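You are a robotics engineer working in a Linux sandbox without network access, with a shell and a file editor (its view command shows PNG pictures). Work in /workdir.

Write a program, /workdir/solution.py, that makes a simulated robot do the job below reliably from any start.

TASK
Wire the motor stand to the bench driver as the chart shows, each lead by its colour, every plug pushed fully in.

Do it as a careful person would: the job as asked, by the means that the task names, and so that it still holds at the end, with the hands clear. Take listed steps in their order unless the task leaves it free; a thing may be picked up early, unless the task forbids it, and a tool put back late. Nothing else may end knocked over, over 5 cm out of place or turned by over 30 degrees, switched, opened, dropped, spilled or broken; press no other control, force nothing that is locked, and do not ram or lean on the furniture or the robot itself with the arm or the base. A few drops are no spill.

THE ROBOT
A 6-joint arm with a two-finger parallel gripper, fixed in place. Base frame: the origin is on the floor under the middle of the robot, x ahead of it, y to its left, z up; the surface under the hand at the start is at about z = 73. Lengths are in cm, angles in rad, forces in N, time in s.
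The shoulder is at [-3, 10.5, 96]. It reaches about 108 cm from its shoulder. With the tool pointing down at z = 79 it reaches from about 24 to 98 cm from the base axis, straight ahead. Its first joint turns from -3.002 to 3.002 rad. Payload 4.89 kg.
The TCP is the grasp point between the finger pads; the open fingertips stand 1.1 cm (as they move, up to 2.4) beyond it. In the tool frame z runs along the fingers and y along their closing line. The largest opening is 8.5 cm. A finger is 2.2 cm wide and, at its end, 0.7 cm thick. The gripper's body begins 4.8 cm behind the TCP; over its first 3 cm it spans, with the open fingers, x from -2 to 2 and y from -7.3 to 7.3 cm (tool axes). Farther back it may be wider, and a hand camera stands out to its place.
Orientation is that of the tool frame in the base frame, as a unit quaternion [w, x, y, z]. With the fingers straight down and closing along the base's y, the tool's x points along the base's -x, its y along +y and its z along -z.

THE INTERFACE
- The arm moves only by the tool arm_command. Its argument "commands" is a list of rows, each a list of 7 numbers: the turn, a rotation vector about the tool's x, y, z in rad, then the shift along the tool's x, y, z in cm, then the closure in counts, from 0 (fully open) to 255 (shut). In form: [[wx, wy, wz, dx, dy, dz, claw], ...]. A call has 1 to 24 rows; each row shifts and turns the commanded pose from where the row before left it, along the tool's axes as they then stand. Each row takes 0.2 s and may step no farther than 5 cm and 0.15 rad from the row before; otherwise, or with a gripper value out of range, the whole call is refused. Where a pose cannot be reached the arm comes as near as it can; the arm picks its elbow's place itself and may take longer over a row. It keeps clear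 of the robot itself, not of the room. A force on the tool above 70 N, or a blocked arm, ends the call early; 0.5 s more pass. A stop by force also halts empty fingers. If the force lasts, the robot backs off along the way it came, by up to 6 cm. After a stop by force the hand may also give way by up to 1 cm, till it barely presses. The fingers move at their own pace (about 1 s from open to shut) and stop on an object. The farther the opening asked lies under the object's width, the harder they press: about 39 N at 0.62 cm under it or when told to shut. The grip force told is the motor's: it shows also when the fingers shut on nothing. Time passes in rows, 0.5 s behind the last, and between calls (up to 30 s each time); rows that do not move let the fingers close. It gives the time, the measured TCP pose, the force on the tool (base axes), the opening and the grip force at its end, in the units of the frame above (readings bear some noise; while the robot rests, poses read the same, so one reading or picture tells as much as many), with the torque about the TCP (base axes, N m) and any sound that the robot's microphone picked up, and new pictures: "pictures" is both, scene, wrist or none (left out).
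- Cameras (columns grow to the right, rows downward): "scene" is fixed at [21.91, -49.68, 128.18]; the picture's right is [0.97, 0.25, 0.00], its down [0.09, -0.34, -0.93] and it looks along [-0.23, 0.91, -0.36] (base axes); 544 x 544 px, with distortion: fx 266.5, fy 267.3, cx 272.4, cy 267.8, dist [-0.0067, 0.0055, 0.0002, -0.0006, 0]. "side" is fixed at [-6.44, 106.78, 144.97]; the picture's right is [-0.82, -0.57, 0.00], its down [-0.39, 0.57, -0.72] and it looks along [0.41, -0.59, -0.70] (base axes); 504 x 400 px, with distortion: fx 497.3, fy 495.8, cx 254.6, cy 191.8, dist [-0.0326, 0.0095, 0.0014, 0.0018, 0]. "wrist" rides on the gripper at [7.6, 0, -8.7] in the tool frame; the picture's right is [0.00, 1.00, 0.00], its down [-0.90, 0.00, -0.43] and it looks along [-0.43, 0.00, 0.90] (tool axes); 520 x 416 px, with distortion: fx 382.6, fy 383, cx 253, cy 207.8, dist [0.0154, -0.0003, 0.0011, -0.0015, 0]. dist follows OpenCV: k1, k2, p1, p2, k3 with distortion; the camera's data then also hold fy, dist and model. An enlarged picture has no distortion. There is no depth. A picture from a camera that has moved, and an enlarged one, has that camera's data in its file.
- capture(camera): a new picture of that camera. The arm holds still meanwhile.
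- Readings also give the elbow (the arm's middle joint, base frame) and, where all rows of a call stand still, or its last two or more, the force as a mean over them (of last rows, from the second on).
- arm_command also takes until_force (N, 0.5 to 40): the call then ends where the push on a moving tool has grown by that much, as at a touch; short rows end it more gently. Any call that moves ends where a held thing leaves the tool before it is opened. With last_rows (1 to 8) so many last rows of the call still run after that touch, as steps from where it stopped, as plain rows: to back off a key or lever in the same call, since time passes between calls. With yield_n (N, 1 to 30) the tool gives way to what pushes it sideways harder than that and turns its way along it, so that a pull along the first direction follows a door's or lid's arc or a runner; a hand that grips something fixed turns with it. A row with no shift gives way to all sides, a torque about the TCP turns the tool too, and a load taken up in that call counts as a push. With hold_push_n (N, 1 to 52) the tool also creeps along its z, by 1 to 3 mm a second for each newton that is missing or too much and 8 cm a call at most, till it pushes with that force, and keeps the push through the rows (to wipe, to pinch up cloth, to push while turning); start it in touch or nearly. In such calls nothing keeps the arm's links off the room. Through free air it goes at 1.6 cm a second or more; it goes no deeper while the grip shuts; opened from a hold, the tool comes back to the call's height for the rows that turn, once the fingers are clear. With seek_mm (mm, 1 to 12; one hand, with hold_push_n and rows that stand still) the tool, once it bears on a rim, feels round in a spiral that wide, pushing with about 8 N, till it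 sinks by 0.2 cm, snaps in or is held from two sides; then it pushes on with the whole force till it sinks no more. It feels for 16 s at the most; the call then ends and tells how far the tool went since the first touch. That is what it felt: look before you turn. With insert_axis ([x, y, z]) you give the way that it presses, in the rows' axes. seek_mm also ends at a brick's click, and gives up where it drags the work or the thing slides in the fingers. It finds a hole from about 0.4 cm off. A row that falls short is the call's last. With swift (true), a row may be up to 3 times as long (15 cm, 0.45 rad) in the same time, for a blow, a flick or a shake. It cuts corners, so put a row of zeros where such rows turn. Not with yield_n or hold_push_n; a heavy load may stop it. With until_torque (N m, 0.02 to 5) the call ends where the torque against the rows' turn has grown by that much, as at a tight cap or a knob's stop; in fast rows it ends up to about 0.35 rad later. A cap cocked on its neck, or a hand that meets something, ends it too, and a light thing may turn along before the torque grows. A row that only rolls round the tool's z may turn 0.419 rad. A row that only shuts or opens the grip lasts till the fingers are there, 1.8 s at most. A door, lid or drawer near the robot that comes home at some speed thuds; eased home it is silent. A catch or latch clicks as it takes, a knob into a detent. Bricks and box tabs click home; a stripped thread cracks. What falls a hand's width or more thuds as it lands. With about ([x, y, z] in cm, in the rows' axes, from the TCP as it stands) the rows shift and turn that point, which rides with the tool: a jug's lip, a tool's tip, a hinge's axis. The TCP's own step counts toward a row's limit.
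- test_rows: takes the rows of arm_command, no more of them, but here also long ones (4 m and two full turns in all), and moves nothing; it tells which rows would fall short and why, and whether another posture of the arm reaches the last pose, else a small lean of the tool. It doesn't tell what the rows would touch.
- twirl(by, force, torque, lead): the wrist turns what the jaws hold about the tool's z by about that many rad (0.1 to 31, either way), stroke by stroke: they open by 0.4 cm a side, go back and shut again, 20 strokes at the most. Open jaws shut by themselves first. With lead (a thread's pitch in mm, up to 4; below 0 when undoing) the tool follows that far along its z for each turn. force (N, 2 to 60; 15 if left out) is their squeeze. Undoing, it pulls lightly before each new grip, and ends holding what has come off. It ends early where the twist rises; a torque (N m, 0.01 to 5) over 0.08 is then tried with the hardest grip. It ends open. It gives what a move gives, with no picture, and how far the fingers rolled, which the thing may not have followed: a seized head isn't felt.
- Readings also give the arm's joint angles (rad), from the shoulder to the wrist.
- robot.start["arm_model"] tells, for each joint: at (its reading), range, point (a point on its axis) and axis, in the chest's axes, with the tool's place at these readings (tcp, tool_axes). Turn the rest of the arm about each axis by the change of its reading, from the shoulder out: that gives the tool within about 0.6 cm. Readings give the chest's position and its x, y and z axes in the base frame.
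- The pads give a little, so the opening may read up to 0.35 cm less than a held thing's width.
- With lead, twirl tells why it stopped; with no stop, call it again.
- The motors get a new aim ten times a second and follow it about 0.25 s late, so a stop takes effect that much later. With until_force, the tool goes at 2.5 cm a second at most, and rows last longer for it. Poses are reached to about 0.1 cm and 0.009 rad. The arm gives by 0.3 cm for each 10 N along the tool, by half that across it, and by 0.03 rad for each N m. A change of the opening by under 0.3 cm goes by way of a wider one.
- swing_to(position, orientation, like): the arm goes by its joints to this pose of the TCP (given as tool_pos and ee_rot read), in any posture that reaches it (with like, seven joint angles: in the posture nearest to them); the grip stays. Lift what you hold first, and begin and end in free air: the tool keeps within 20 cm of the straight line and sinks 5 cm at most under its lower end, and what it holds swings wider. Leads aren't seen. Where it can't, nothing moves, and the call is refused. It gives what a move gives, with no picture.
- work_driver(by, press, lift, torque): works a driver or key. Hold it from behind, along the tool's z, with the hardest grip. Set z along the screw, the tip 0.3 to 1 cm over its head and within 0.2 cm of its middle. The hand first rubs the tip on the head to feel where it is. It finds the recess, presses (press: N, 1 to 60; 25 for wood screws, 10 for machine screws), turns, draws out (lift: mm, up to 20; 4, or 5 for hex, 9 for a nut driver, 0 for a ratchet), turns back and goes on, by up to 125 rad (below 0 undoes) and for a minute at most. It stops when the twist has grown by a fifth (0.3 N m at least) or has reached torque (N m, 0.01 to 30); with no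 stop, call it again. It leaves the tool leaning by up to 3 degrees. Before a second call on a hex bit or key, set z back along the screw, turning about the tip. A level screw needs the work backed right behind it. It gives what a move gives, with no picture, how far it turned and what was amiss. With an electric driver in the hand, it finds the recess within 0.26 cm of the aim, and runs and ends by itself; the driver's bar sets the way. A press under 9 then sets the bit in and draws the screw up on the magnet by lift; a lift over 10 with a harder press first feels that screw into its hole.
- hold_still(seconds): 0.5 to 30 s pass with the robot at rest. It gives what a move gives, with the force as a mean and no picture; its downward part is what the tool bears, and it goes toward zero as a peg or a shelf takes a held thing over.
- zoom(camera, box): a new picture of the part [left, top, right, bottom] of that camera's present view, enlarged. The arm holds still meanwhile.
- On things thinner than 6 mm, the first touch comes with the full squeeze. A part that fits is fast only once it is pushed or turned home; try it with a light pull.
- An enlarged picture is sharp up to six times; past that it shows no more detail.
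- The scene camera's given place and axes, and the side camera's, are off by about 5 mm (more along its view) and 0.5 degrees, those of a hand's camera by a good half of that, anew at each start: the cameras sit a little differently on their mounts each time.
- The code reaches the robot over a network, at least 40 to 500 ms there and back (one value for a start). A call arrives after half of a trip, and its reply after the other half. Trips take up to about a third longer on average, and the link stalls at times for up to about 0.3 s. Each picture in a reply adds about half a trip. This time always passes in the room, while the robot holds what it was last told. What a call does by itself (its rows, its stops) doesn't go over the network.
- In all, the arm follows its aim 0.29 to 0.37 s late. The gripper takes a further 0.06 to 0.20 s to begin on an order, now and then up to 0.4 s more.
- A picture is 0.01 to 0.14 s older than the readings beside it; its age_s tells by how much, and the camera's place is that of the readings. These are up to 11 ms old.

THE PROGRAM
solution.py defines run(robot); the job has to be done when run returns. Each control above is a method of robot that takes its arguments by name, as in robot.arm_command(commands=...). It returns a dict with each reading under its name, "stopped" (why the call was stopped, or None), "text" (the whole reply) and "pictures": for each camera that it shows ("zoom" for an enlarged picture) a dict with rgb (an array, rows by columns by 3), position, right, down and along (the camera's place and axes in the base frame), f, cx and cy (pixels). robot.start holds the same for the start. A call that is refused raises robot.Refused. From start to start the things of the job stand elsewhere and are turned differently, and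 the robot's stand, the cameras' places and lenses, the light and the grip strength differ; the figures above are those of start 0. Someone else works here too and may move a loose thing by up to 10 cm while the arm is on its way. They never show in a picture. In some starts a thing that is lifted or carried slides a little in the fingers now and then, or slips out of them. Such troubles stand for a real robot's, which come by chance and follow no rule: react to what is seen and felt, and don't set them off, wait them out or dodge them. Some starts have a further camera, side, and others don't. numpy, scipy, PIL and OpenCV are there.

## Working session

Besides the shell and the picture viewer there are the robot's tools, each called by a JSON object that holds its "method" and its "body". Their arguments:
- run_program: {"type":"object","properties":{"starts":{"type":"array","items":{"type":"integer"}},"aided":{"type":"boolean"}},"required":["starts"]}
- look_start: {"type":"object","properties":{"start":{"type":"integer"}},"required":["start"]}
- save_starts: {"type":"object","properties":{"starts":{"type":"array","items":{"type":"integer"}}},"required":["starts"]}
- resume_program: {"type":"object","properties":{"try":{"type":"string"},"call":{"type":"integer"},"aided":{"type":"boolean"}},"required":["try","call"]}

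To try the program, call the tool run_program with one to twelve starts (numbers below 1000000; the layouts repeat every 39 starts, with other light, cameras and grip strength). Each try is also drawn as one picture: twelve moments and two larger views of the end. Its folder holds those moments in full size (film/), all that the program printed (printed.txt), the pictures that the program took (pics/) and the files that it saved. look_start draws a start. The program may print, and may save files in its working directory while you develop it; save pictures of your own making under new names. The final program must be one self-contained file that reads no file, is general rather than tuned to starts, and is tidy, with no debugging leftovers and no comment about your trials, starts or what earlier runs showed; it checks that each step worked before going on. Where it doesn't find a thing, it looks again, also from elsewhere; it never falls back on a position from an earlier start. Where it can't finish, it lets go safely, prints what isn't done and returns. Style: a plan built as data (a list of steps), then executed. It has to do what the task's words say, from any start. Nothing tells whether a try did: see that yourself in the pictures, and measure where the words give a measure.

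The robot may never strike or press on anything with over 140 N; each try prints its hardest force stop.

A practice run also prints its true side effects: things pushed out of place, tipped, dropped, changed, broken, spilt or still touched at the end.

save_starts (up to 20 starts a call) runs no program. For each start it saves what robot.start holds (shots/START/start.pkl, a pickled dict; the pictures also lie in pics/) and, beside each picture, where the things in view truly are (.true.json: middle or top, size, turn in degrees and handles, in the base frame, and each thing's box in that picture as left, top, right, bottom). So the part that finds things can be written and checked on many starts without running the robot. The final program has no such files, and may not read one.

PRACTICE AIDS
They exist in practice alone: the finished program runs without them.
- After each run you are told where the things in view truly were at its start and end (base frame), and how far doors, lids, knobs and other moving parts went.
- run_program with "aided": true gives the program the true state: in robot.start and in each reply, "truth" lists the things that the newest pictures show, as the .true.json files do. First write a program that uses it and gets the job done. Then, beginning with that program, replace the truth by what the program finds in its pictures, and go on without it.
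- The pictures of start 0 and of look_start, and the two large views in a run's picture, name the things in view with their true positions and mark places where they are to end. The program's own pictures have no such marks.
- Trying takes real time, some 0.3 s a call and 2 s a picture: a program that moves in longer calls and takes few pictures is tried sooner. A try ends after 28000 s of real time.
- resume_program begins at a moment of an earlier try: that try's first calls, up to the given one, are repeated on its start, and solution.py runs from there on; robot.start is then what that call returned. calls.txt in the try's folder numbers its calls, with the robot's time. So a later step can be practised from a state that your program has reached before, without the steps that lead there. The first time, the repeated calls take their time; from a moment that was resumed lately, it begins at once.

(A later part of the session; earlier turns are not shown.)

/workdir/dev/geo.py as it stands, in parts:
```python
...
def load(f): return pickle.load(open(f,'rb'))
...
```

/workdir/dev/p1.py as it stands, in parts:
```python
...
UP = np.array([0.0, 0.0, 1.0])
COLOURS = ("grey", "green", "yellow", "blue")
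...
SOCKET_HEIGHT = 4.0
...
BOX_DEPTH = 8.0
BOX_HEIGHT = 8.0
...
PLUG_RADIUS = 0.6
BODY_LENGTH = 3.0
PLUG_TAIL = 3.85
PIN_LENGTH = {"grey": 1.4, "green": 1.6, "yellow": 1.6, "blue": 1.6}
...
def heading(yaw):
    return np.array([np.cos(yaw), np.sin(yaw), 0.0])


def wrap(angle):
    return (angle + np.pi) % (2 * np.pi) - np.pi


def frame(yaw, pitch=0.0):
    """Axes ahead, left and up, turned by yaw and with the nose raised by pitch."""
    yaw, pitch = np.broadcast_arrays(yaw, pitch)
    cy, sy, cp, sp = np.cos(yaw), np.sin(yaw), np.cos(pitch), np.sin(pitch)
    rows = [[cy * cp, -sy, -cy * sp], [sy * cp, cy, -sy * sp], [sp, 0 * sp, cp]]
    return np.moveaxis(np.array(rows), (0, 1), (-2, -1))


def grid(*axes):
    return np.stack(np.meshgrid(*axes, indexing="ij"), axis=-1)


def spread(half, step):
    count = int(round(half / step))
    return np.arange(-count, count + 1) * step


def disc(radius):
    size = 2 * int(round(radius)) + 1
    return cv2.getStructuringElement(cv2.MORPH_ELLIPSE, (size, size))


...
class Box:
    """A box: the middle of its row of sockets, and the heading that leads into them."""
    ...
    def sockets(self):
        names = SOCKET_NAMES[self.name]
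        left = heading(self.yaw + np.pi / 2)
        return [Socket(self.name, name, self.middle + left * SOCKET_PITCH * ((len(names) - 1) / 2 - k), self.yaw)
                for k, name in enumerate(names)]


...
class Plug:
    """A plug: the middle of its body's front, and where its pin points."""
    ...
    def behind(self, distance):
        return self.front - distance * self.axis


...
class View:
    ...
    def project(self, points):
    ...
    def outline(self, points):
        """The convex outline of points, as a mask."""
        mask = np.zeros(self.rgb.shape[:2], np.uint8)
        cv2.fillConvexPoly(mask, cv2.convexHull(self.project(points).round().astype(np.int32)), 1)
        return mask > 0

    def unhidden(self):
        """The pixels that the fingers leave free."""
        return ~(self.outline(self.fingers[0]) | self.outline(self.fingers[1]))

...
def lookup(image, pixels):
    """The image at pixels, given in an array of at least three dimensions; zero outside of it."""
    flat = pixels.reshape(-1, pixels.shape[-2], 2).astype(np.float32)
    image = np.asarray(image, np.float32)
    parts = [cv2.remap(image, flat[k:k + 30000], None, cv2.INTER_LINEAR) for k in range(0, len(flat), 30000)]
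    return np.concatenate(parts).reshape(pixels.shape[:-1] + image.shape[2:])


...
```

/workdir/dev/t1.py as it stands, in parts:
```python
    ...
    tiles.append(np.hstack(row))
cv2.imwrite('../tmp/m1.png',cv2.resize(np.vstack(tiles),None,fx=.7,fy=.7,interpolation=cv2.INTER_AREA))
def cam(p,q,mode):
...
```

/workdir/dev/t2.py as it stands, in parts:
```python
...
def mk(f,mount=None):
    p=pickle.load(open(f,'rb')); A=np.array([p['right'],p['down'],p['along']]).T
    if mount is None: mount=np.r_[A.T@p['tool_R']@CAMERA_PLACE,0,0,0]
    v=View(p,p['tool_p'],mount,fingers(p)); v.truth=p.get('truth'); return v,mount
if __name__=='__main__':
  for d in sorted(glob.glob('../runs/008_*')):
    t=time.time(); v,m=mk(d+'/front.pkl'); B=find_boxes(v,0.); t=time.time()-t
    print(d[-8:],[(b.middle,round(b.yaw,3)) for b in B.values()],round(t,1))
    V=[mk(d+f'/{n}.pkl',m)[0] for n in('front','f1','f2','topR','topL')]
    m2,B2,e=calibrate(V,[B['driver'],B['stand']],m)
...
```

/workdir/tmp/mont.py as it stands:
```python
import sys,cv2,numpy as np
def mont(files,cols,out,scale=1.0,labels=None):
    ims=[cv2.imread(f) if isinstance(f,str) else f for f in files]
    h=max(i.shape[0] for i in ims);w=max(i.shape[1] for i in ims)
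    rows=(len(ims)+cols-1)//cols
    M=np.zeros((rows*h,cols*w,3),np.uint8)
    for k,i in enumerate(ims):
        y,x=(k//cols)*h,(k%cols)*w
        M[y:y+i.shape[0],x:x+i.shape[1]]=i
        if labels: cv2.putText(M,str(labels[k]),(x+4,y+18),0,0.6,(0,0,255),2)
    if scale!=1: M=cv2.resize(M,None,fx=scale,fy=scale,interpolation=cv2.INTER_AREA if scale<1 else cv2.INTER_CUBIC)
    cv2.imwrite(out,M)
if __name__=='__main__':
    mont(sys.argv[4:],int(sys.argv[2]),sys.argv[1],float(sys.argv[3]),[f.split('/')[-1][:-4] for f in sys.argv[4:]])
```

```bash
cd /workdir/dev; cat > p2.py <<'E'

# ---------------------------------------------------------------- the bench

def ramp(value, low, high):
    return np.clip((value - low) / (high - low), 0, 1)


def tints(rgb):
    """Red and blue, each against green, on a log scale: the same in light and in shade."""
    level = np.log(rgb + 6)
    return level[..., [0, 2]] - level[..., [1]]


def lead_colours(rgb, on_bench):
    """For each pixel, how surely it shows each of COLOURS, and lastly anything but the bench."""
    tint = tints(cv2.GaussianBlur(rgb, (0, 0), 0.6))
    ground = np.median(tint[on_bench], axis=0)
    for tolerance in (0.06, 0.04):
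        bare = (on_bench & (np.linalg.norm(tint - ground, axis=2) < tolerance)).astype(np.float32)[..., None]
        weight = cv2.blur(bare, (61, 61))[..., None]
        ground = (cv2.blur(tint * bare, (61, 61)) + 0.01 * ground) / (weight + 0.01)
    red, blue = np.moveaxis(tint - ground, 2, 0)
    is_green = ramp(np.minimum(-red, -blue), 0.12, 0.35)
    is_yellow = ramp(-blue, 0.3, 0.65) * ramp(red, -0.1, 0.05)
    is_blue = ramp(blue, 0.1, 0.26) * ramp(-red, -0.1, 0.0)
    is_grey = ramp(np.minimum(red, -blue), 0.025, 0.065) * ramp(np.hypot(red, blue), 0.36, 0.26)
    is_grey *= 1 - cv2.dilate(np.maximum(is_yellow, is_green).astype(np.float32), disc(2))
    layers = [is_grey, is_green, is_yellow, is_blue]
    return np.dstack(layers + [np.max(layers + [ramp(np.hypot(red, blue), 0.15, 0.35)], axis=0)])


class Bench:
    """What is known of the bench, on a grid of cells laid out from the front of the boxes."""
    CELL = 0.1
    CORNER = np.array([-36.0, -56.0])
    SHAPE = (480, 1020)

    def __init__(self, boxes):
        self.boxes = boxes
        self.sockets = {(s.box, s.name): s for box in boxes for s in box.sockets}
        self.yaw = float(np.mean([box.yaw for box in boxes]))
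        self.origin = np.mean([s.place for s in self.sockets.values()], axis=0) - SOCKET_HEIGHT * UP
        self.seated = {}
        cells = grid(np.arange(self.SHAPE[0]), np.arange(self.SHAPE[1])) * self.CELL + self.CORNER
        self.places = self.at(cells[..., 0], cells[..., 1], PLUG_RADIUS)
        self.top = (np.abs(cells[..., 0] + 10) < 9) & (np.abs(cells[..., 1]) < 22)

    @property
    def z(self):
        return self.origin[2]

    def at(self, ahead, left, up=0.0):
        return self.origin + np.stack(np.broadcast_arrays(ahead, left, up), axis=-1) @ frame(self.yaw).T

    def local(self, points):
        return (points - self.origin) @ frame(self.yaw)

    def read(self, layer, points):
        """A layer of the grid at points, which come in an array of at least two dimensions."""
        cells = (self.local(points)[..., :2] - self.CORNER) / self.CELL
        return lookup(layer, cells[None, ..., ::-1])[0]

    def distance_to(self, mask):
        return cv2.distanceTransform((~mask).astype(np.uint8), cv2.DIST_L2, 5) * self.CELL

    def solids(self):
        """The boxes, what stands on them, the chart and the seated plugs: (origin, yaw, low, high)."""
        solids = [(self.origin, self.yaw, (BOX_DEPTH + 1, -23, 0), (30, 23, 27))]
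        for box in self.boxes:
            foot, half = box.middle - SOCKET_HEIGHT * UP, box.half_width
            solids.append((foot, box.yaw, (0, -half, 0), (BOX_DEPTH, half, BOX_HEIGHT)))
            solids.append((foot, box.yaw, (1.2, 2 - half, 0), (BOX_DEPTH, half - 2, BOX_HEIGHT + 4)))
        for socket in self.seated:
            solids.append((socket.place, socket.yaw, (-PLUG_TAIL, -0.7, -0.7), (0, 0.7, 0.7)))
        return solids

    def clearance(self, points):
        """The distance from each point to the nearest solid."""
        gaps = []
        for origin, yaw, low, high in self.solids():
            local = (points - origin) @ frame(yaw)
            gaps.append(np.linalg.norm(local - np.clip(local, low, high), axis=-1))
        return np.min(gaps, axis=0)

    def overlook(self, views):
        """Lays pictures onto the grid, each cell from the camera that sees it most steeply."""
        layers = np.zeros(self.SHAPE + (len(COLOURS) + 1,), np.float32)
        steepness = np.zeros(self.SHAPE)
        for view in views:
            free = view.unhidden()
            for origin, yaw, low, high in self.solids()[1:]:
                corners = grid(*np.transpose([np.subtract(low, 0.12), np.add(high, 0.12)])).reshape(-1, 3)
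                free &= ~view.outline(origin + corners @ frame(yaw).T)
            pixels = view.project(self.places)
            seen = lookup(free, pixels) > 0.99
            on_bench = np.zeros(free.shape, np.uint8)
            columns, rows = pixels[seen & self.top].astype(int).T
            if len(rows) < 500:
                continue
            on_bench[rows, columns] = 1
            on_bench = free & (cv2.morphologyEx(on_bench, cv2.MORPH_CLOSE, disc(3)) > 0)
            steep = seen / np.linalg.norm(self.places[..., :2] - view.position[:2] + 1e-3, axis=-1)
            better = steep > steepness
            layers[better] = lookup(lead_colours(view.rgb, on_bench), pixels)[better]
            steepness[better] = steep[better]
        return Overview(self, layers, steepness > 0)

    def learn_top(self, overview):
        """The bench's top is the convex outline of the bare surface before the boxes."""
        bare = overview.seen & (overview.anything < 0.3)
        bare = cv2.morphologyEx(bare.astype(np.uint8), cv2.MORPH_OPEN, disc(8))
        _, parts = cv2.connectedComponents(bare)
        _, wholes = cv2.connectedComponents(cv2.dilate(bare, disc(15)))
        whole = np.bincount(wholes[self.top & (bare > 0)], minlength=1).argmax()
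        cells = np.argwhere((wholes == whole) & (parts > 0))[:, ::-1].astype(np.int32)
        top = np.zeros(self.SHAPE, np.uint8)
        cv2.fillConvexPoly(top, cv2.convexHull(cells), 1)
        self.top = cv2.erode(top, disc(2)) > 0


class Overview:
    """The leads on the bench, as seen at one time."""

    def __init__(self, bench, layers, seen):
        self.bench, self.seen = bench, seen
        self.anything = layers[..., -1]
        self.layers = layers

    def layer(self, colour):
        return self.layers[..., COLOURS.index(colour)] * self.bench.top

    def plugs(self, colour):
        """The loose plugs of a colour, the surest first."""
        own = self.layer(colour)
        others = np.max([self.layer(other) for other in COLOURS if other != colour], axis=0)
        stack = np.dstack([own, others, own if colour == "grey" else self.layer("yellow")])
        thick = cv2.filter2D(own, -1, disc(5) / disc(5).sum())
        seeds = np.argwhere((thick > 0.62) & (thick == cv2.dilate(thick, disc(12))))
        tried, found = [], []
        for seed in sorted(map(tuple, seeds), key=lambda cell: -thick[cell]):
            place = self.bench.places[seed]
            if len(tried) < 10 and all(np.linalg.norm(place - other) > 1.2 for other in tried):
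                tried.append(place)
                found.append(self.match_plug(colour, stack, place))
        plugs = []
        for plug in sorted(found, key=lambda p: -p.score):
            if plug.score > 0.55 and all(np.linalg.norm(plug.behind(1.5) - p.behind(1.5)) > 1.2 for p in plugs):
                plugs.append(plug)
        return plugs

    def match_plug(self, colour, stack, near):
        """The best fit of a plug's pattern with its body near a place."""
        step = Bench.CELL
        ahead, aside = np.moveaxis(grid(spread(4.8, step) - 1.5, spread(1.3, step)), 2, 0)
        pattern = np.zeros(ahead.shape + (3,), np.float32)
        for start, end, inner, outer, weights in (
                (-2.85, -0.05, 0.0, 0.55, (0.7, 0.3, 0)),       # body
                (-3.0, 0.0, 0.75, 1.15, (-0.6, 0, 0)),          # beside the body
                (0.15, 0.75, 0.35, 0.75, (-0.3, 0, 0)),         # beside the pin
                (-4.0, -3.2, 0.45, 0.85, (-0.2, 0, 0)),         # beside the sleeve
                (-6.0, -3.0, 0.0, 0.25, (0.2, 0.1, 0)),         # cable
                (0.25, 1.25, 0.0, 0.15, (0, 0, 0.1)),           # pin
                (2.0, 3.2, 0.0, 0.45, (-0.3, 0, 0))):           # beyond the pin
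            zone = (ahead > start) & (ahead < end) & (np.abs(aside) >= inner) & (np.abs(aside) < outer)
            pattern[zone] += np.array(weights) / zone.sum()
        offsets = grid(spread(4.8 + 1.5, step), spread(1.3 + 0.5, step), [0.0])[:, :, 0]

        def best_at(yaw):
            places = near + offsets @ frame(yaw).T
            score = cv2.matchTemplate(self.bench.read(stack, places), pattern, cv2.TM_CCORR)
            weight = np.exp((score - score.max()) / 0.01)
            rows, columns = ahead.shape[0] // 2, ahead.shape[1] // 2
            middle = np.average(places[rows:-rows, columns:-columns], axis=(0, 1), weights=weight)
            return Plug(colour, middle + 1.5 * heading(yaw), wrap(yaw), 0.0, float(score.max()))

        rough = max((best_at(yaw) for yaw in np.arange(0, 2 * np.pi, 0.12)), key=lambda p: p.score)
        return max((best_at(rough.yaw + turn) for turn in spread(0.1, 0.02)), key=lambda p: p.score)


# ---------------------------------------------------------------- a plug from close by

def plug_contour(view, plug):
    """Points on a plug's outline in its own axes, the outline's normals in the picture, and weights."""
    pin = PIN_LENGTH[plug.colour]
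    angles = (np.arange(8) + 0.5) * np.pi / 4
    profiles = ([(0, 0.65), (-2.7, 0.65), (-BODY_LENGTH, 0.46)],
                [(-BODY_LENGTH, 0.36), (-PLUG_TAIL, 0.27)],
                [(0, 0.21), (pin - 0.2, 0.21), (pin, 0.08)],
                [(-PLUG_TAIL, 0.25), (-PLUG_TAIL - 1, 0.35)])
    parts = [np.array([(s, r * np.cos(a), r * np.sin(a)) for s, r in profile for a in angles]) for profile in profiles]

    def pixels(points):
        return view.project(plug.front + points @ frame(plug.yaw, plug.pitch).T).astype(np.float32)

    hulls = [cv2.convexHull(pixels(part), returnPoints=False)[:, 0] for part in parts]
    outlines = [pixels(part[hull]) for part, hull in zip(parts, hulls)]
    points, normals, weights = [], [], []
    for k in range(3):
        corners = parts[k][hulls[k]]
        for a, b in zip(corners, np.roll(corners, -1, axis=0)):
            edge = pixels(b) - pixels(a)
            lengthwise = abs(a[0] - b[0]) > 0.5
            count = int(np.ceil(np.linalg.norm(b - a) / (0.2 if lengthwise else 0.08)))
            for point in a + np.outer((np.arange(count) + 0.5) / count, b - a):
                pixel = tuple(map(float, pixels(point)))
                if all(cv2.pointPolygonTest(outlines[j], pixel, False) < 0 for j in range(4) if j != k):
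                    points.append(point)
                    normals.append(np.array([edge[1], -edge[0]]) / max(np.linalg.norm(edge), 1e-6))
                    weights.append(2.0 if k == 2 and not lengthwise else 1.0)
    return np.array(points), np.array(normals), np.array(weights) / np.sum(weights)


def fit_plug(view, guess, doubt):
    """Moves a plug till its outline lies on the picture's edges; doubt is ahead, left, up, yaw, pitch."""
    points, normals, weights = plug_contour(view, guess)
    level = np.log(view.rgb.mean(axis=2, keepdims=True) + 10)
    features = np.dstack([level, 1.5 * tints(view.rgb)])
    pixels_per_cm = view.lens[0, 0] / np.linalg.norm(guess.front - view.position)
    random = np.random.default_rng(0)
    best = np.zeros((1, 5))
    for scale, blur, count in ((1.0, 0.05, 8000), (0.25, 0.035, 3000), (0.1, 0.02, 2000), (0.03, 0.015, 1500)):
        width = max(blur * pixels_per_cm, 0.8)
        smooth = cv2.GaussianBlur(features, (0, 0), 0.7 * width)
        trials = np.vstack([best, best[random.integers(len(best), size=count)] + scale * random.normal(size=(count, 5))])
        moves = trials * doubt
        fronts = guess.front + moves[:, :3] @ frame(guess.yaw).T
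        axes = frame(guess.yaw + moves[:, 3], guess.pitch + moves[:, 4])
        pixels = view.project(fronts[:, None] + points @ axes.transpose(0, 2, 1))
        contrast = np.linalg.norm(lookup(smooth, pixels + width * normals) - lookup(smooth, pixels - width * normals), axis=2)
        scores = (contrast / (contrast + 0.2)) @ weights
        order = np.argsort(0.006 * np.sum(trials ** 2, axis=1) - scores)[:40]
        best = trials[order]
    top = order[0]
    return Plug(guess.colour, fronts[top], guess.yaw + moves[top, 3], guess.pitch + moves[top, 4], float(scores[top]))

E
cat > t5.py <<'E'
import t2
from t2 import *
exec(open('p2.py').read())
def draw(ov,plugs=()):
    pal=np.array([[255,255,255],[0,200,0],[0,220,255],[255,80,0]],np.float32)
    I=np.where(ov.seen[...,None],np.where(ov.bench.top[...,None],60,30),0)+ov.anything[...,None]*np.array([0,0,90])
    L=ov.layers[...,:4]*ov.bench.top[...,None]; I=I*(1-L.max(2,keepdims=True))+L@pal
    I=np.clip(I,0,255).astype(np.uint8).copy()
    c=lambda p: tuple(((ov.bench.local(p)[:2]-Bench.CORNER)/0.1)[::-1].round().astype(int).tolist())
    for p in plugs:
        cv2.arrowedLine(I,c(p.behind(3)),c(p.behind(-1.6)),(255,0,255),1,tipLength=0.3); cv2.putText(I,f'{p.score:.2f}',tuple(np.add(c(p.front),(0,-12)).tolist()),0,0.5,(255,255,0),1)
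    return I
if __name__=='__main__':
  ims=[]
  for d in sorted(glob.glob('../runs/008_*')):
    m,B=pickle.load(open(d+'/cal.pk','rb')); b=Bench([Box(*x) for x in B])
    V=[mk(d+f'/{n}.pkl',m)[0] for n in ('top',)]
    t=time.time(); ov=b.overlook(V); b.learn_top(ov); ov=b.overlook(V); t1=time.time()-t
    P=[p for c in COLOURS for p in ov.plugs(c)]; t2_=time.time()-t-t1
    E=[]
    for p in P:
        T=np.array([x['centre'] for x in V[0].truth if x['name']==p.colour+' plug']); e=(T-p.behind(0.7))@frame(p.yaw); E.append(e[np.argmin(np.linalg.norm(e,axis=1))][:2])
    print(d[-7:],len(P),round(t1,1),round(t2_,1),np.round(E,1).tolist())
    ims.append(draw(ov,P)[60:420,100:900])
  mont(ims,2,'../tmp/m1.png',1)
E
python3 t5.py
```

```text
start15 8 0.7 7.1 [[-0.3, -0.0], [-0.2, 0.0], [-0.2, 0.0], [-0.0, -0.0], [-0.1, -0.0], [-0.0, -0.0], [-0.1, 0.0], [-0.2, -0.0]]
start22 7 0.4 7.8 [[-0.1, -0.0], [-0.2, 0.1], [-0.1, 0.1], [-0.2, -0.1], [-0.1, 0.1], [0.0, -0.0], [-0.1, 0.1]]
_start3 9 0.5 7.5 [[-0.2, -0.0], [-0.2, -0.0], [-18.6, 21.1], [-0.1, 0.0], [-0.1, -0.0], [-0.0, -0.0], [-0.1, -0.0], [-0.1, 0.1], [-0.1, -0.1]]
start30 7 0.4 6.9 [[-0.1, 0.2], [-8.3, -25.1], [-0.2, -0.1], [-0.2, 0.0], [-0.1, 0.1], [-0.2, 0.1], [-0.1, 0.0]]
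start33 7 0.4 5.9 [[0.1, -0.2], [0.2, 0.0], [1.5, -0.0], [-0.1, 0.0], [-0.1, -0.0], [-0.1, -0.1], [-0.2, 0.0]]
start36 8 0.4 6.0 [[-0.2, -0.2], [-0.2, 0.2], [4.9, -8.6], [-0.1, -0.2], [0.1, -0.2], [1.6, 0.1], [0.1, -0.2], [-0.3, 0.2]]
_start5 8 0.4 5.8 [[-0.3, 0.0], [-0.2, 0.0], [-0.1, -0.1], [-0.2, 0.0], [-0.1, -0.0], [-0.1, -0.1], [-0.1, -0.0], [-0.2, -0.0]]
_start6 9 0.3 6.2 [[-0.4, -0.1], [0.1, 0.1], [9.0, 14.8], [-0.1, -0.1], [-0.1, -0.0], [-0.2, -0.0], [-0.1, 0.0], [-0.1, -0.0], [0.1, 0.1]]
```

View /workdir/tmp/m1.png

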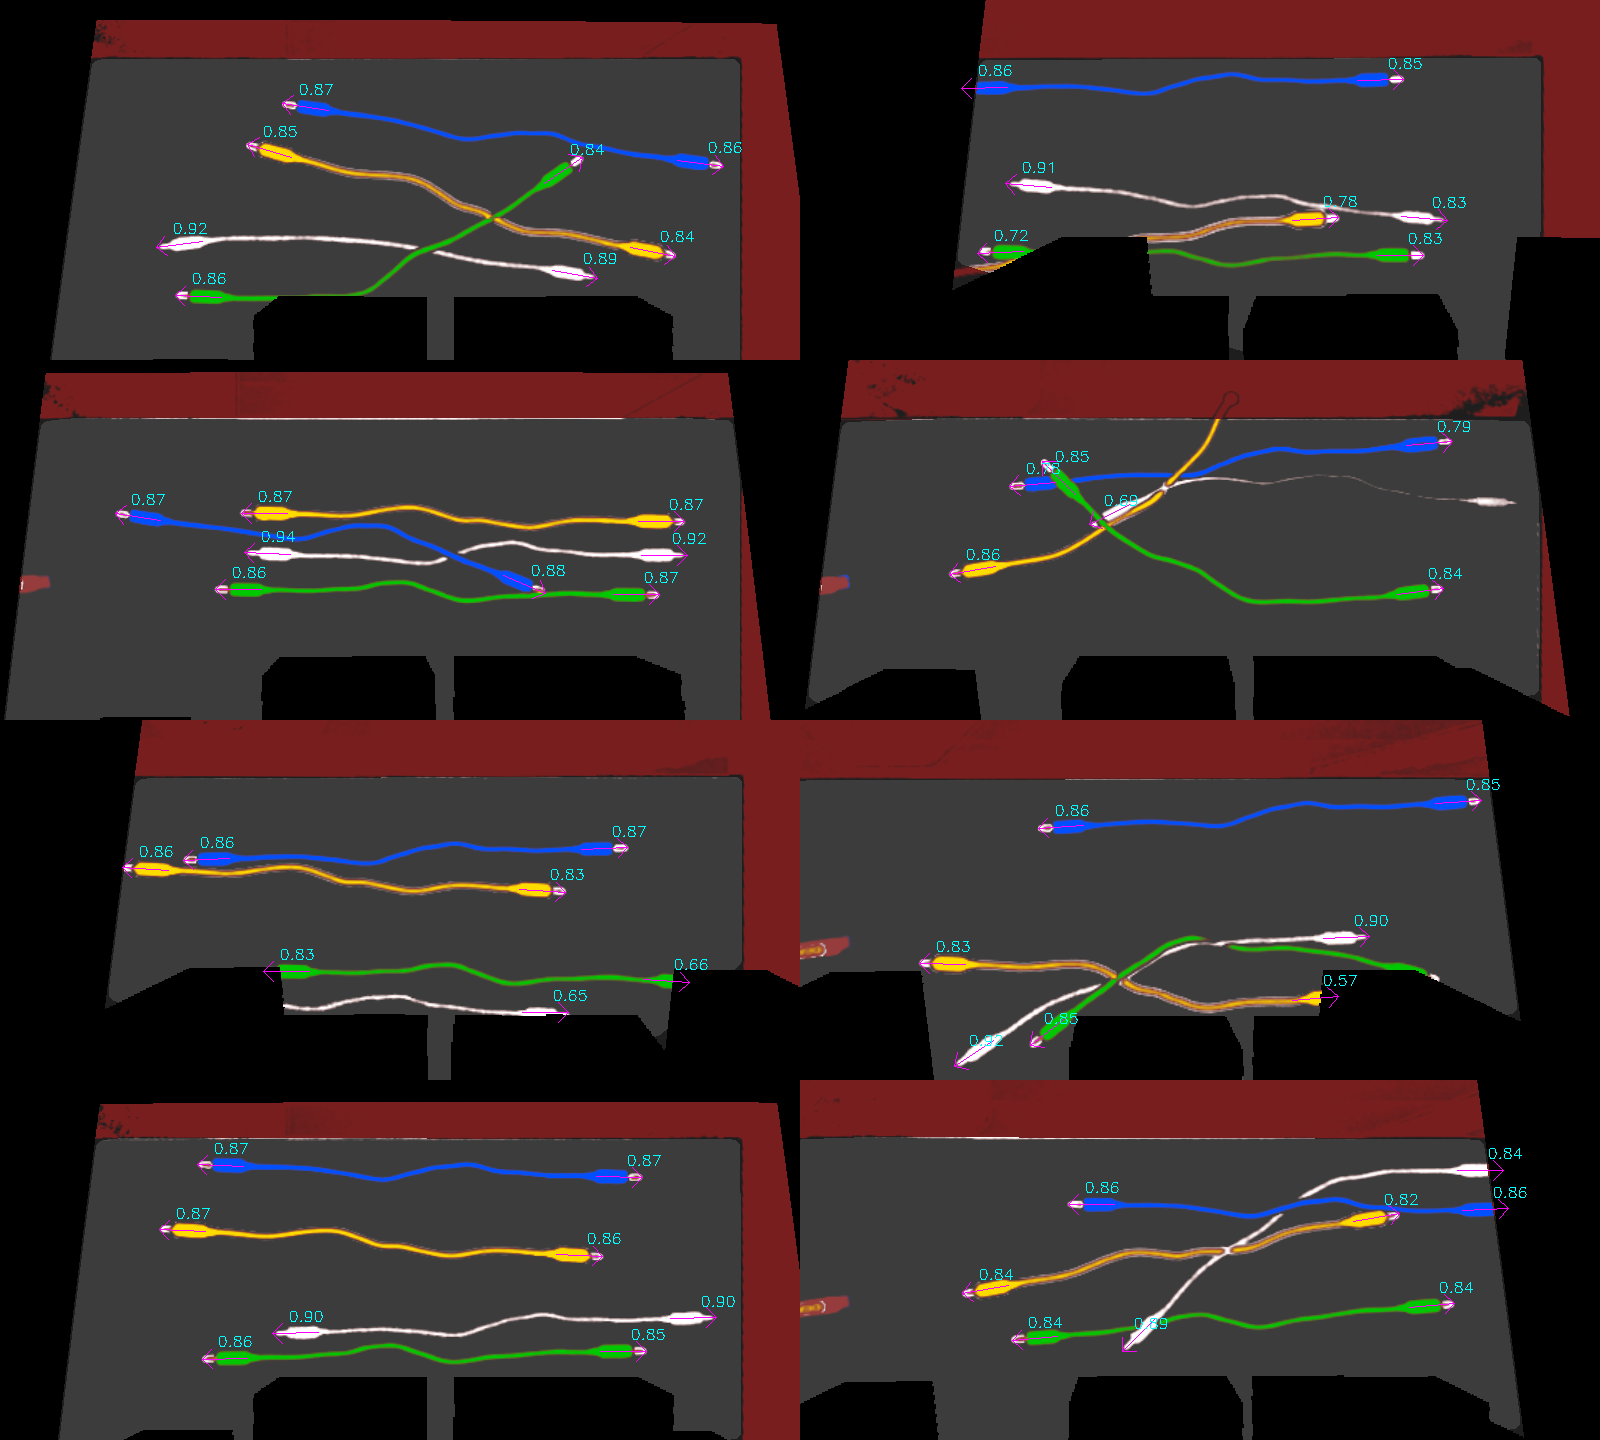

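```bash
cd /workdir; ls; ls dev; cat dev/p1.py
```

```text
dev
pics
runs
shots
solution.py
start0
tmp
base.py
geo.py
p1.py
p2.py
t1.py
t2.py
t3.py
t4.py
t5.py
"""Wire the motor stand to the bench driver as the chart shows, each lead by its colour.

The hand camera finds the sockets, calibrates itself on them and reads the chart. The wiring
becomes a list of steps, one for each plug, which is then worked off. Lengths are in cm, angles
in rad and forces in N.
"""
from dataclasses import dataclass, replace

import cv2
import numpy as np
from scipy import ndimage
from scipy.optimize import least_squares
from scipy.sparse.csgraph import dijkstra
from scipy.spatial.distance import cdist
from scipy.spatial.transform import Rotation

UP = np.array([0.0, 0.0, 1.0])
COLOURS = ("grey", "green", "yellow", "blue")

# The boxes. Sockets are named from left to right, as one faces them.
SOCKET_NAMES = {"driver": ("AUX", "U", "V", "W", "ANGLE"), "stand": ("ANGLE", "A", "B", "C")}
GREY_SOCKETS = ("AUX", "ANGLE")
SOCKET_PITCH = 3.5
SOCKET_HEIGHT = 4.0
BOX_MARGIN = 2.0
BOX_DEPTH = 8.0
BOX_HEIGHT = 8.0
ROUGH_BENCH_Z = 73.0

# The leads. Places on a plug count back from the front of its body.
PLUG_RADIUS = 0.6
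BODY_LENGTH = 3.0
PLUG_TAIL = 3.85
PIN_LENGTH = {"grey": 1.4, "green": 1.6, "yellow": 1.6, "blue": 1.6}
CABLE_RADIUS = 0.225
LEAD_LENGTH = 39.0

# The hand.
CAMERA_PLACE = np.array([7.6, 0.0, -8.7])
CAMERA_TILT = np.radians(25.5)
FINGERTIP = 2.37
WIDE_OPEN = 8.7
SHUT = 0.0


class Trouble(Exception):
    """A step did not work out."""


# ---------------------------------------------------------------- geometry

def heading(yaw):
    return np.array([np.cos(yaw), np.sin(yaw), 0.0])


def wrap(angle):
    return (angle + np.pi) % (2 * np.pi) - np.pi


def frame(yaw, pitch=0.0):
    """Axes ahead, left and up, turned by yaw and with the nose raised by pitch."""
    yaw, pitch = np.broadcast_arrays(yaw, pitch)
    cy, sy, cp, sp = np.cos(yaw), np.sin(yaw), np.cos(pitch), np.sin(pitch)
    rows = [[cy * cp, -sy, -cy * sp], [sy * cp, cy, -sy * sp], [sp, 0 * sp, cp]]
    return np.moveaxis(np.array(rows), (0, 1), (-2, -1))


def grid(*axes):
    return np.stack(np.meshgrid(*axes, indexing="ij"), axis=-1)


def spread(half, step):
    count = int(round(half / step))
    return np.arange(-count, count + 1) * step


def disc(radius):
    size = 2 * int(round(radius)) + 1
    return cv2.getStructuringElement(cv2.MORPH_ELLIPSE, (size, size))


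@dataclass(frozen=True)
class Pose:
    """The tool with its camera behind, facing yaw; lean tips the fingers forward from straight down."""
    position: np.ndarray
    yaw: float
    lean: float = 0.0

    @property
    def axes(self):
        return frame(self.yaw, self.lean) * [-1, 1, -1]

    def shifted(self, by):
        return replace(self, position=self.position + by)

    def towards(self, other, share):
        return Pose(self.position + share * (other.position - self.position),
                    self.yaw + share * (other.yaw - self.yaw),
                    self.lean + share * (other.lean - self.lean))

    @staticmethod
    def placing(tool_point, at, yaw, lean=0.0):
        """The pose that brings a point of the tool frame to a place."""
        return Pose(at - Pose(at, yaw, lean).axes @ tool_point, yaw, lean)

    @staticmethod
    def viewing(target, distance, yaw, slant, lead=0.0):
        """The camera sees the target slant from the vertical, with its axis lead farther ahead."""
        eye = target + distance * (np.cos(slant) * UP - np.sin(slant) * heading(yaw))
        return Pose.placing(CAMERA_PLACE, eye, yaw, slant + lead - CAMERA_TILT)


@dataclass(frozen=True)
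class Box:
    """A box: the middle of its row of sockets, and the heading that leads into them."""
    name: str
    middle: np.ndarray
    yaw: float

    @property
    def half_width(self):
        return (len(SOCKET_NAMES[self.name]) - 1) * SOCKET_PITCH / 2 + BOX_MARGIN

    @property
    def sockets(self):
        names = SOCKET_NAMES[self.name]
        left = heading(self.yaw + np.pi / 2)
        return [Socket(self.name, name, self.middle + left * SOCKET_PITCH * ((len(names) - 1) / 2 - k), self.yaw)
                for k, name in enumerate(names)]


@dataclass(frozen=True, eq=False)
class Socket:
    box: str
    name: str
    place: np.ndarray
    yaw: float

    def __str__(self):
        return f"{self.box} {self.name}"


@dataclass(frozen=True, eq=False)
class Plug:
    """A plug: the middle of its body's front, and where its pin points."""
    colour: str
    front: np.ndarray
    yaw: float
    pitch: float = 0.0
    score: float = 0.0

    @property
    def axis(self):
        return frame(self.yaw, self.pitch)[:, 0]

    def behind(self, distance):
        return self.front - distance * self.axis


# ---------------------------------------------------------------- pictures

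class View:
    """A picture of the hand camera, placed by the tool's reading and the camera's mount."""

    def __init__(self, picture, tool_position, mount, fingers):
        self.rgb = np.asarray(picture["rgb"], np.float32)
        self.lens = np.array([[picture["f"], 0, picture["cx"]],
                              [0, picture.get("fy", picture["f"]), picture["cy"]], [0, 0, 1.0]])
        self.dist = np.asarray(picture.get("dist", np.zeros(5)), float)
        self.told_axes = np.array([picture["right"], picture["down"], picture["along"]], float).T
        self.tool_position = tool_position
        self.fingers = fingers
        self.set_mount(mount)

    def set_mount(self, mount):
        self.position = self.tool_position + self.told_axes @ mount[:3]
        self.axes = self.told_axes @ Rotation.from_rotvec(mount[3:]).as_matrix()

    def project(self, points):
        local = (points - self.position) @ self.axes
        depth = np.maximum(local[..., 2], 0.1)
        x, y = np.clip(local[..., 0] / depth, -2, 2), np.clip(local[..., 1] / depth, -2, 2)
        k1, k2, p1, p2, _ = self.dist
        r2 = x * x + y * y
        gain = 1 + k1 * r2 + k2 * r2 * r2
        u = x * gain + 2 * p1 * x * y + p2 * (r2 + 2 * x * x)
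        v = y * gain + 2 * p2 * x * y + p1 * (r2 + 2 * y * y)
        return np.stack([u, v], axis=-1) * np.diag(self.lens)[:2] + self.lens[:2, 2]

    def outline(self, points):
        """The convex outline of points, as a mask."""
        mask = np.zeros(self.rgb.shape[:2], np.uint8)
        cv2.fillConvexPoly(mask, cv2.convexHull(self.project(points).round().astype(np.int32)), 1)
        return mask > 0

    def unhidden(self):
        """The pixels that the fingers leave free."""
        return ~(self.outline(self.fingers[0]) | self.outline(self.fingers[1]))

    def sample(self, image, points):
        return lookup(image, self.project(points))


def lookup(image, pixels):
    """The image at pixels, given in an array of at least three dimensions; zero outside of it."""
    flat = pixels.reshape(-1, pixels.shape[-2], 2).astype(np.float32)
    image = np.asarray(image, np.float32)
    parts = [cv2.remap(image, flat[k:k + 30000], None, cv2.INTER_LINEAR) for k in range(0, len(flat), 30000)]
    return np.concatenate(parts).reshape(pixels.shape[:-1] + image.shape[2:])


# ---------------------------------------------------------------- sockets

def socket_template(grey, step):
    radius = np.linalg.norm(grid(spread(1.05, step), spread(1.05, step)), axis=-1)
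    collar = 0.6 if grey else 0.1
    shades = np.interp(radius, [0.18, 0.24, 0.27, 0.32, 0.77, 0.83], [0.1, 0.8, 0.8, collar, collar, 1.0])
    return shades.astype(np.float32)


def upright_patch(middle, yaw, half_width, half_height, step):
    offsets = grid(spread(half_height, step), spread(half_width, step))
    return middle + offsets[..., :1] * UP + offsets[..., 1:] * heading(yaw + np.pi / 2)


def find_boxes(view, yaw):
    """Sweeps an upright plane through the picture for rows of sockets; gives the boxes by name."""
    step, reach = 0.07, 42.0
    shade = view.rgb.mean(axis=2)
    origin = np.append(view.position[:2], ROUGH_BENCH_Z + SOCKET_HEIGHT)
    templates = [socket_template(grey, step) for grey in (False, True)]
    scores, places = [], []
    for ahead in np.arange(10.0, 55.0, 0.15):
        patch = upright_patch(origin + ahead * heading(yaw), yaw, reach, 1.05, step)
        strip = view.sample(shade, patch)
        scores.append([cv2.matchTemplate(strip, t, cv2.TM_CCOEFF_NORMED)[0] for t in templates])
        places.append(patch[len(patch) // 2, len(patch) // 2:][:len(scores[0][0])])
    dark, grey = np.moveaxis(np.nan_to_num(scores), 1, 0)
    places = np.array(places)

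    best = np.maximum(dark, grey)
    peaks = (best > 0.72) & (best == ndimage.maximum_filter(best, (11, 21)))
    darks, greys = places[peaks & (dark > grey)], places[peaks & (grey > dark)]
    boxes = {}
    for middle in darks:
        for left in darks:
            across = left - middle
            row_yaw = np.arctan2(across[1], across[0]) - np.pi / 2
            if abs(np.linalg.norm(across) - SOCKET_PITCH) > 0.4 or abs(wrap(row_yaw - yaw)) > 0.7:
                continue

            def has(points, count):
                return len(points) > 0 and cdist([middle + count * across], points).min() < 0.4 * abs(count)

            if has(darks, -1) and has(greys, 2):
                name = "driver" if has(greys, -2) else "stand"
                boxes[name] = Box(name, middle if name == "driver" else middle + across / 2, wrap(row_yaw))
    return boxes


def spot_socket(view, socket, reach=1.2):
    """The pixel of an empty socket's middle, sought round where it is expected, or None."""
    step = 0.03
    patch = upright_patch(socket.place, socket.yaw, reach + 1.05, reach + 1.05, step)
    template = socket_template(socket.name in GREY_SOCKETS, step)
    score = cv2.matchTemplate(view.sample(view.rgb.mean(axis=2), patch), template, cv2.TM_CCOEFF_NORMED)
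    row, column = np.unravel_index(np.argmax(score), score.shape)
    if score[row, column] < 0.85 or min(row, column) == 0 or max(row, column) == len(score) - 1:
        return None
    if view.sample(view.unhidden(), patch)[row:row + len(template), column:column + len(template)].min() < 0.5:
        return None

    def summit(before, peak, after):
        return 0.5 * (before - after) / min(before - 2 * peak + after, -1e-9)

    up = (row + summit(*score[row - 1:row + 2, column]) - len(score) // 2) * step
    left = (column + summit(*score[row, column - 1:column + 2]) - len(score) // 2) * step
    return view.project(socket.place + up * UP + left * heading(socket.yaw + np.pi / 2))


def calibrate(views, boxes, mount):
    """Fits the camera's mount and both boxes to the sockets seen; gives them and the misfit in pixels."""
    sockets = [s for box in boxes for s in box.sockets]
    seen = [(view, k, spot_socket(view, socket)) for view in views for k, socket in enumerate(sockets)]
    seen = [sighting for sighting in seen if sighting[2] is not None]
    if any(sum(sockets[k].box == box.name for _, k, _ in seen) < 8 for box in boxes):
        raise Trouble("too few sockets are in view")

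    def unpack(x):
        return [Box(box.name, x[6 + 4 * k:9 + 4 * k], x[9 + 4 * k]) for k, box in enumerate(boxes)]

    def misfit(x):
        for view in views:
            view.set_mount(x[:6])
        places = [s.place for box in unpack(x) for s in box.sockets]
        errors = [view.project(places[k]) - pixel for view, k, pixel in seen]
        return np.concatenate(errors + [(x[:6] - mount) / [1, 1, 1, 0.02, 0.02, 0.02]])

    guess = np.concatenate([mount] + [np.append(box.middle, box.yaw) for box in boxes])
    fit = least_squares(misfit, guess, loss="soft_l1", f_scale=0.5, x_scale="jac")
    return fit.x[:6], unpack(fit.x), np.median(np.abs(misfit(fit.x)))


# ---------------------------------------------------------------- chart

def chart_dots(view):
    """The chart's row of socket dots, from left to right as one faces it, or None."""
    darkest = cv2.GaussianBlur(view.rgb.min(axis=2), (0, 0), 0.7)
    paper = cv2.morphologyEx(darkest, cv2.MORPH_CLOSE, disc(15))
    ink = (darkest < 0.7 * paper).astype(np.uint8)
    depth = cv2.GaussianBlur(cv2.distanceTransform(ink, cv2.DIST_L2, 5), (0, 0), 1.0)
    _, _, stats, centres = cv2.connectedComponentsWithStats((depth > 3.8).astype(np.uint8))
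    dots = centres[stats[:, 2:4].max(axis=1) < 16]
    count = sum(len(names) for names in SOCKET_NAMES.values())
    split = len(SOCKET_NAMES["driver"]) - 1
    for first in dots:
        for last in dots:
            length = np.linalg.norm(last - first)
            if first[0] - last[0] < 120:
                continue
            along = (last - first) / length
            ahead, aside = (dots - first) @ along, (dots - first) @ [along[1], -along[0]]
            row = np.flatnonzero((np.abs(aside) < 3) & (ahead > -1) & (ahead < length + 1))
            if len(row) != count:
                continue
            row = row[np.argsort(ahead[row])]
            gaps = np.diff(ahead[row])
            even = np.delete(gaps, split)
            if 15 < even.max() < 1.3 * even.min() and 1.3 < gaps[split] / even.mean() < 3:
                return dots[row]
    return None


def read_chart(view):
    """For each colour its socket on the stand and on the driver, or None if the chart is not clear."""
    dots = chart_dots(view)
    if dots is None:
        return None
    right = (dots[-1] - dots[0]) / np.linalg.norm(dots[-1] - dots[0])
    below = np.array([-right[1], right[0]])
    pitch = np.median(np.linalg.norm(np.diff(dots, axis=0), axis=1))
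    offsets = grid(np.linspace(0.56, 0.66, 4), spread(0.3, 0.02)) * pitch
    labels = [(box, name) for box in ("driver", "stand") for name in SOCKET_NAMES[box]]
    wiring = {}
    for dot, label in zip(dots, labels):
        profile = lookup(view.rgb, dot + offsets[..., :1] * below + offsets[..., 1:] * right).mean(axis=0)
        paper = profile[np.argmax(profile.min(axis=1))]
        red, green, blue = line = profile[np.argmin(profile.min(axis=1))] / np.maximum(paper, 1)
        if line.min() > 0.88:
            continue
        if line.max() < 1.3 * line.min():
            colour = "grey"
        elif blue > max(red, green):
            colour = "blue"
        else:
            colour = "green" if green > red else "yellow"
        wiring.setdefault(colour, []).append(label)
    complete = all([box for box, _ in wiring.get(colour, [])] == ["driver", "stand"] for colour in COLOURS)
    return wiring if complete else None
```

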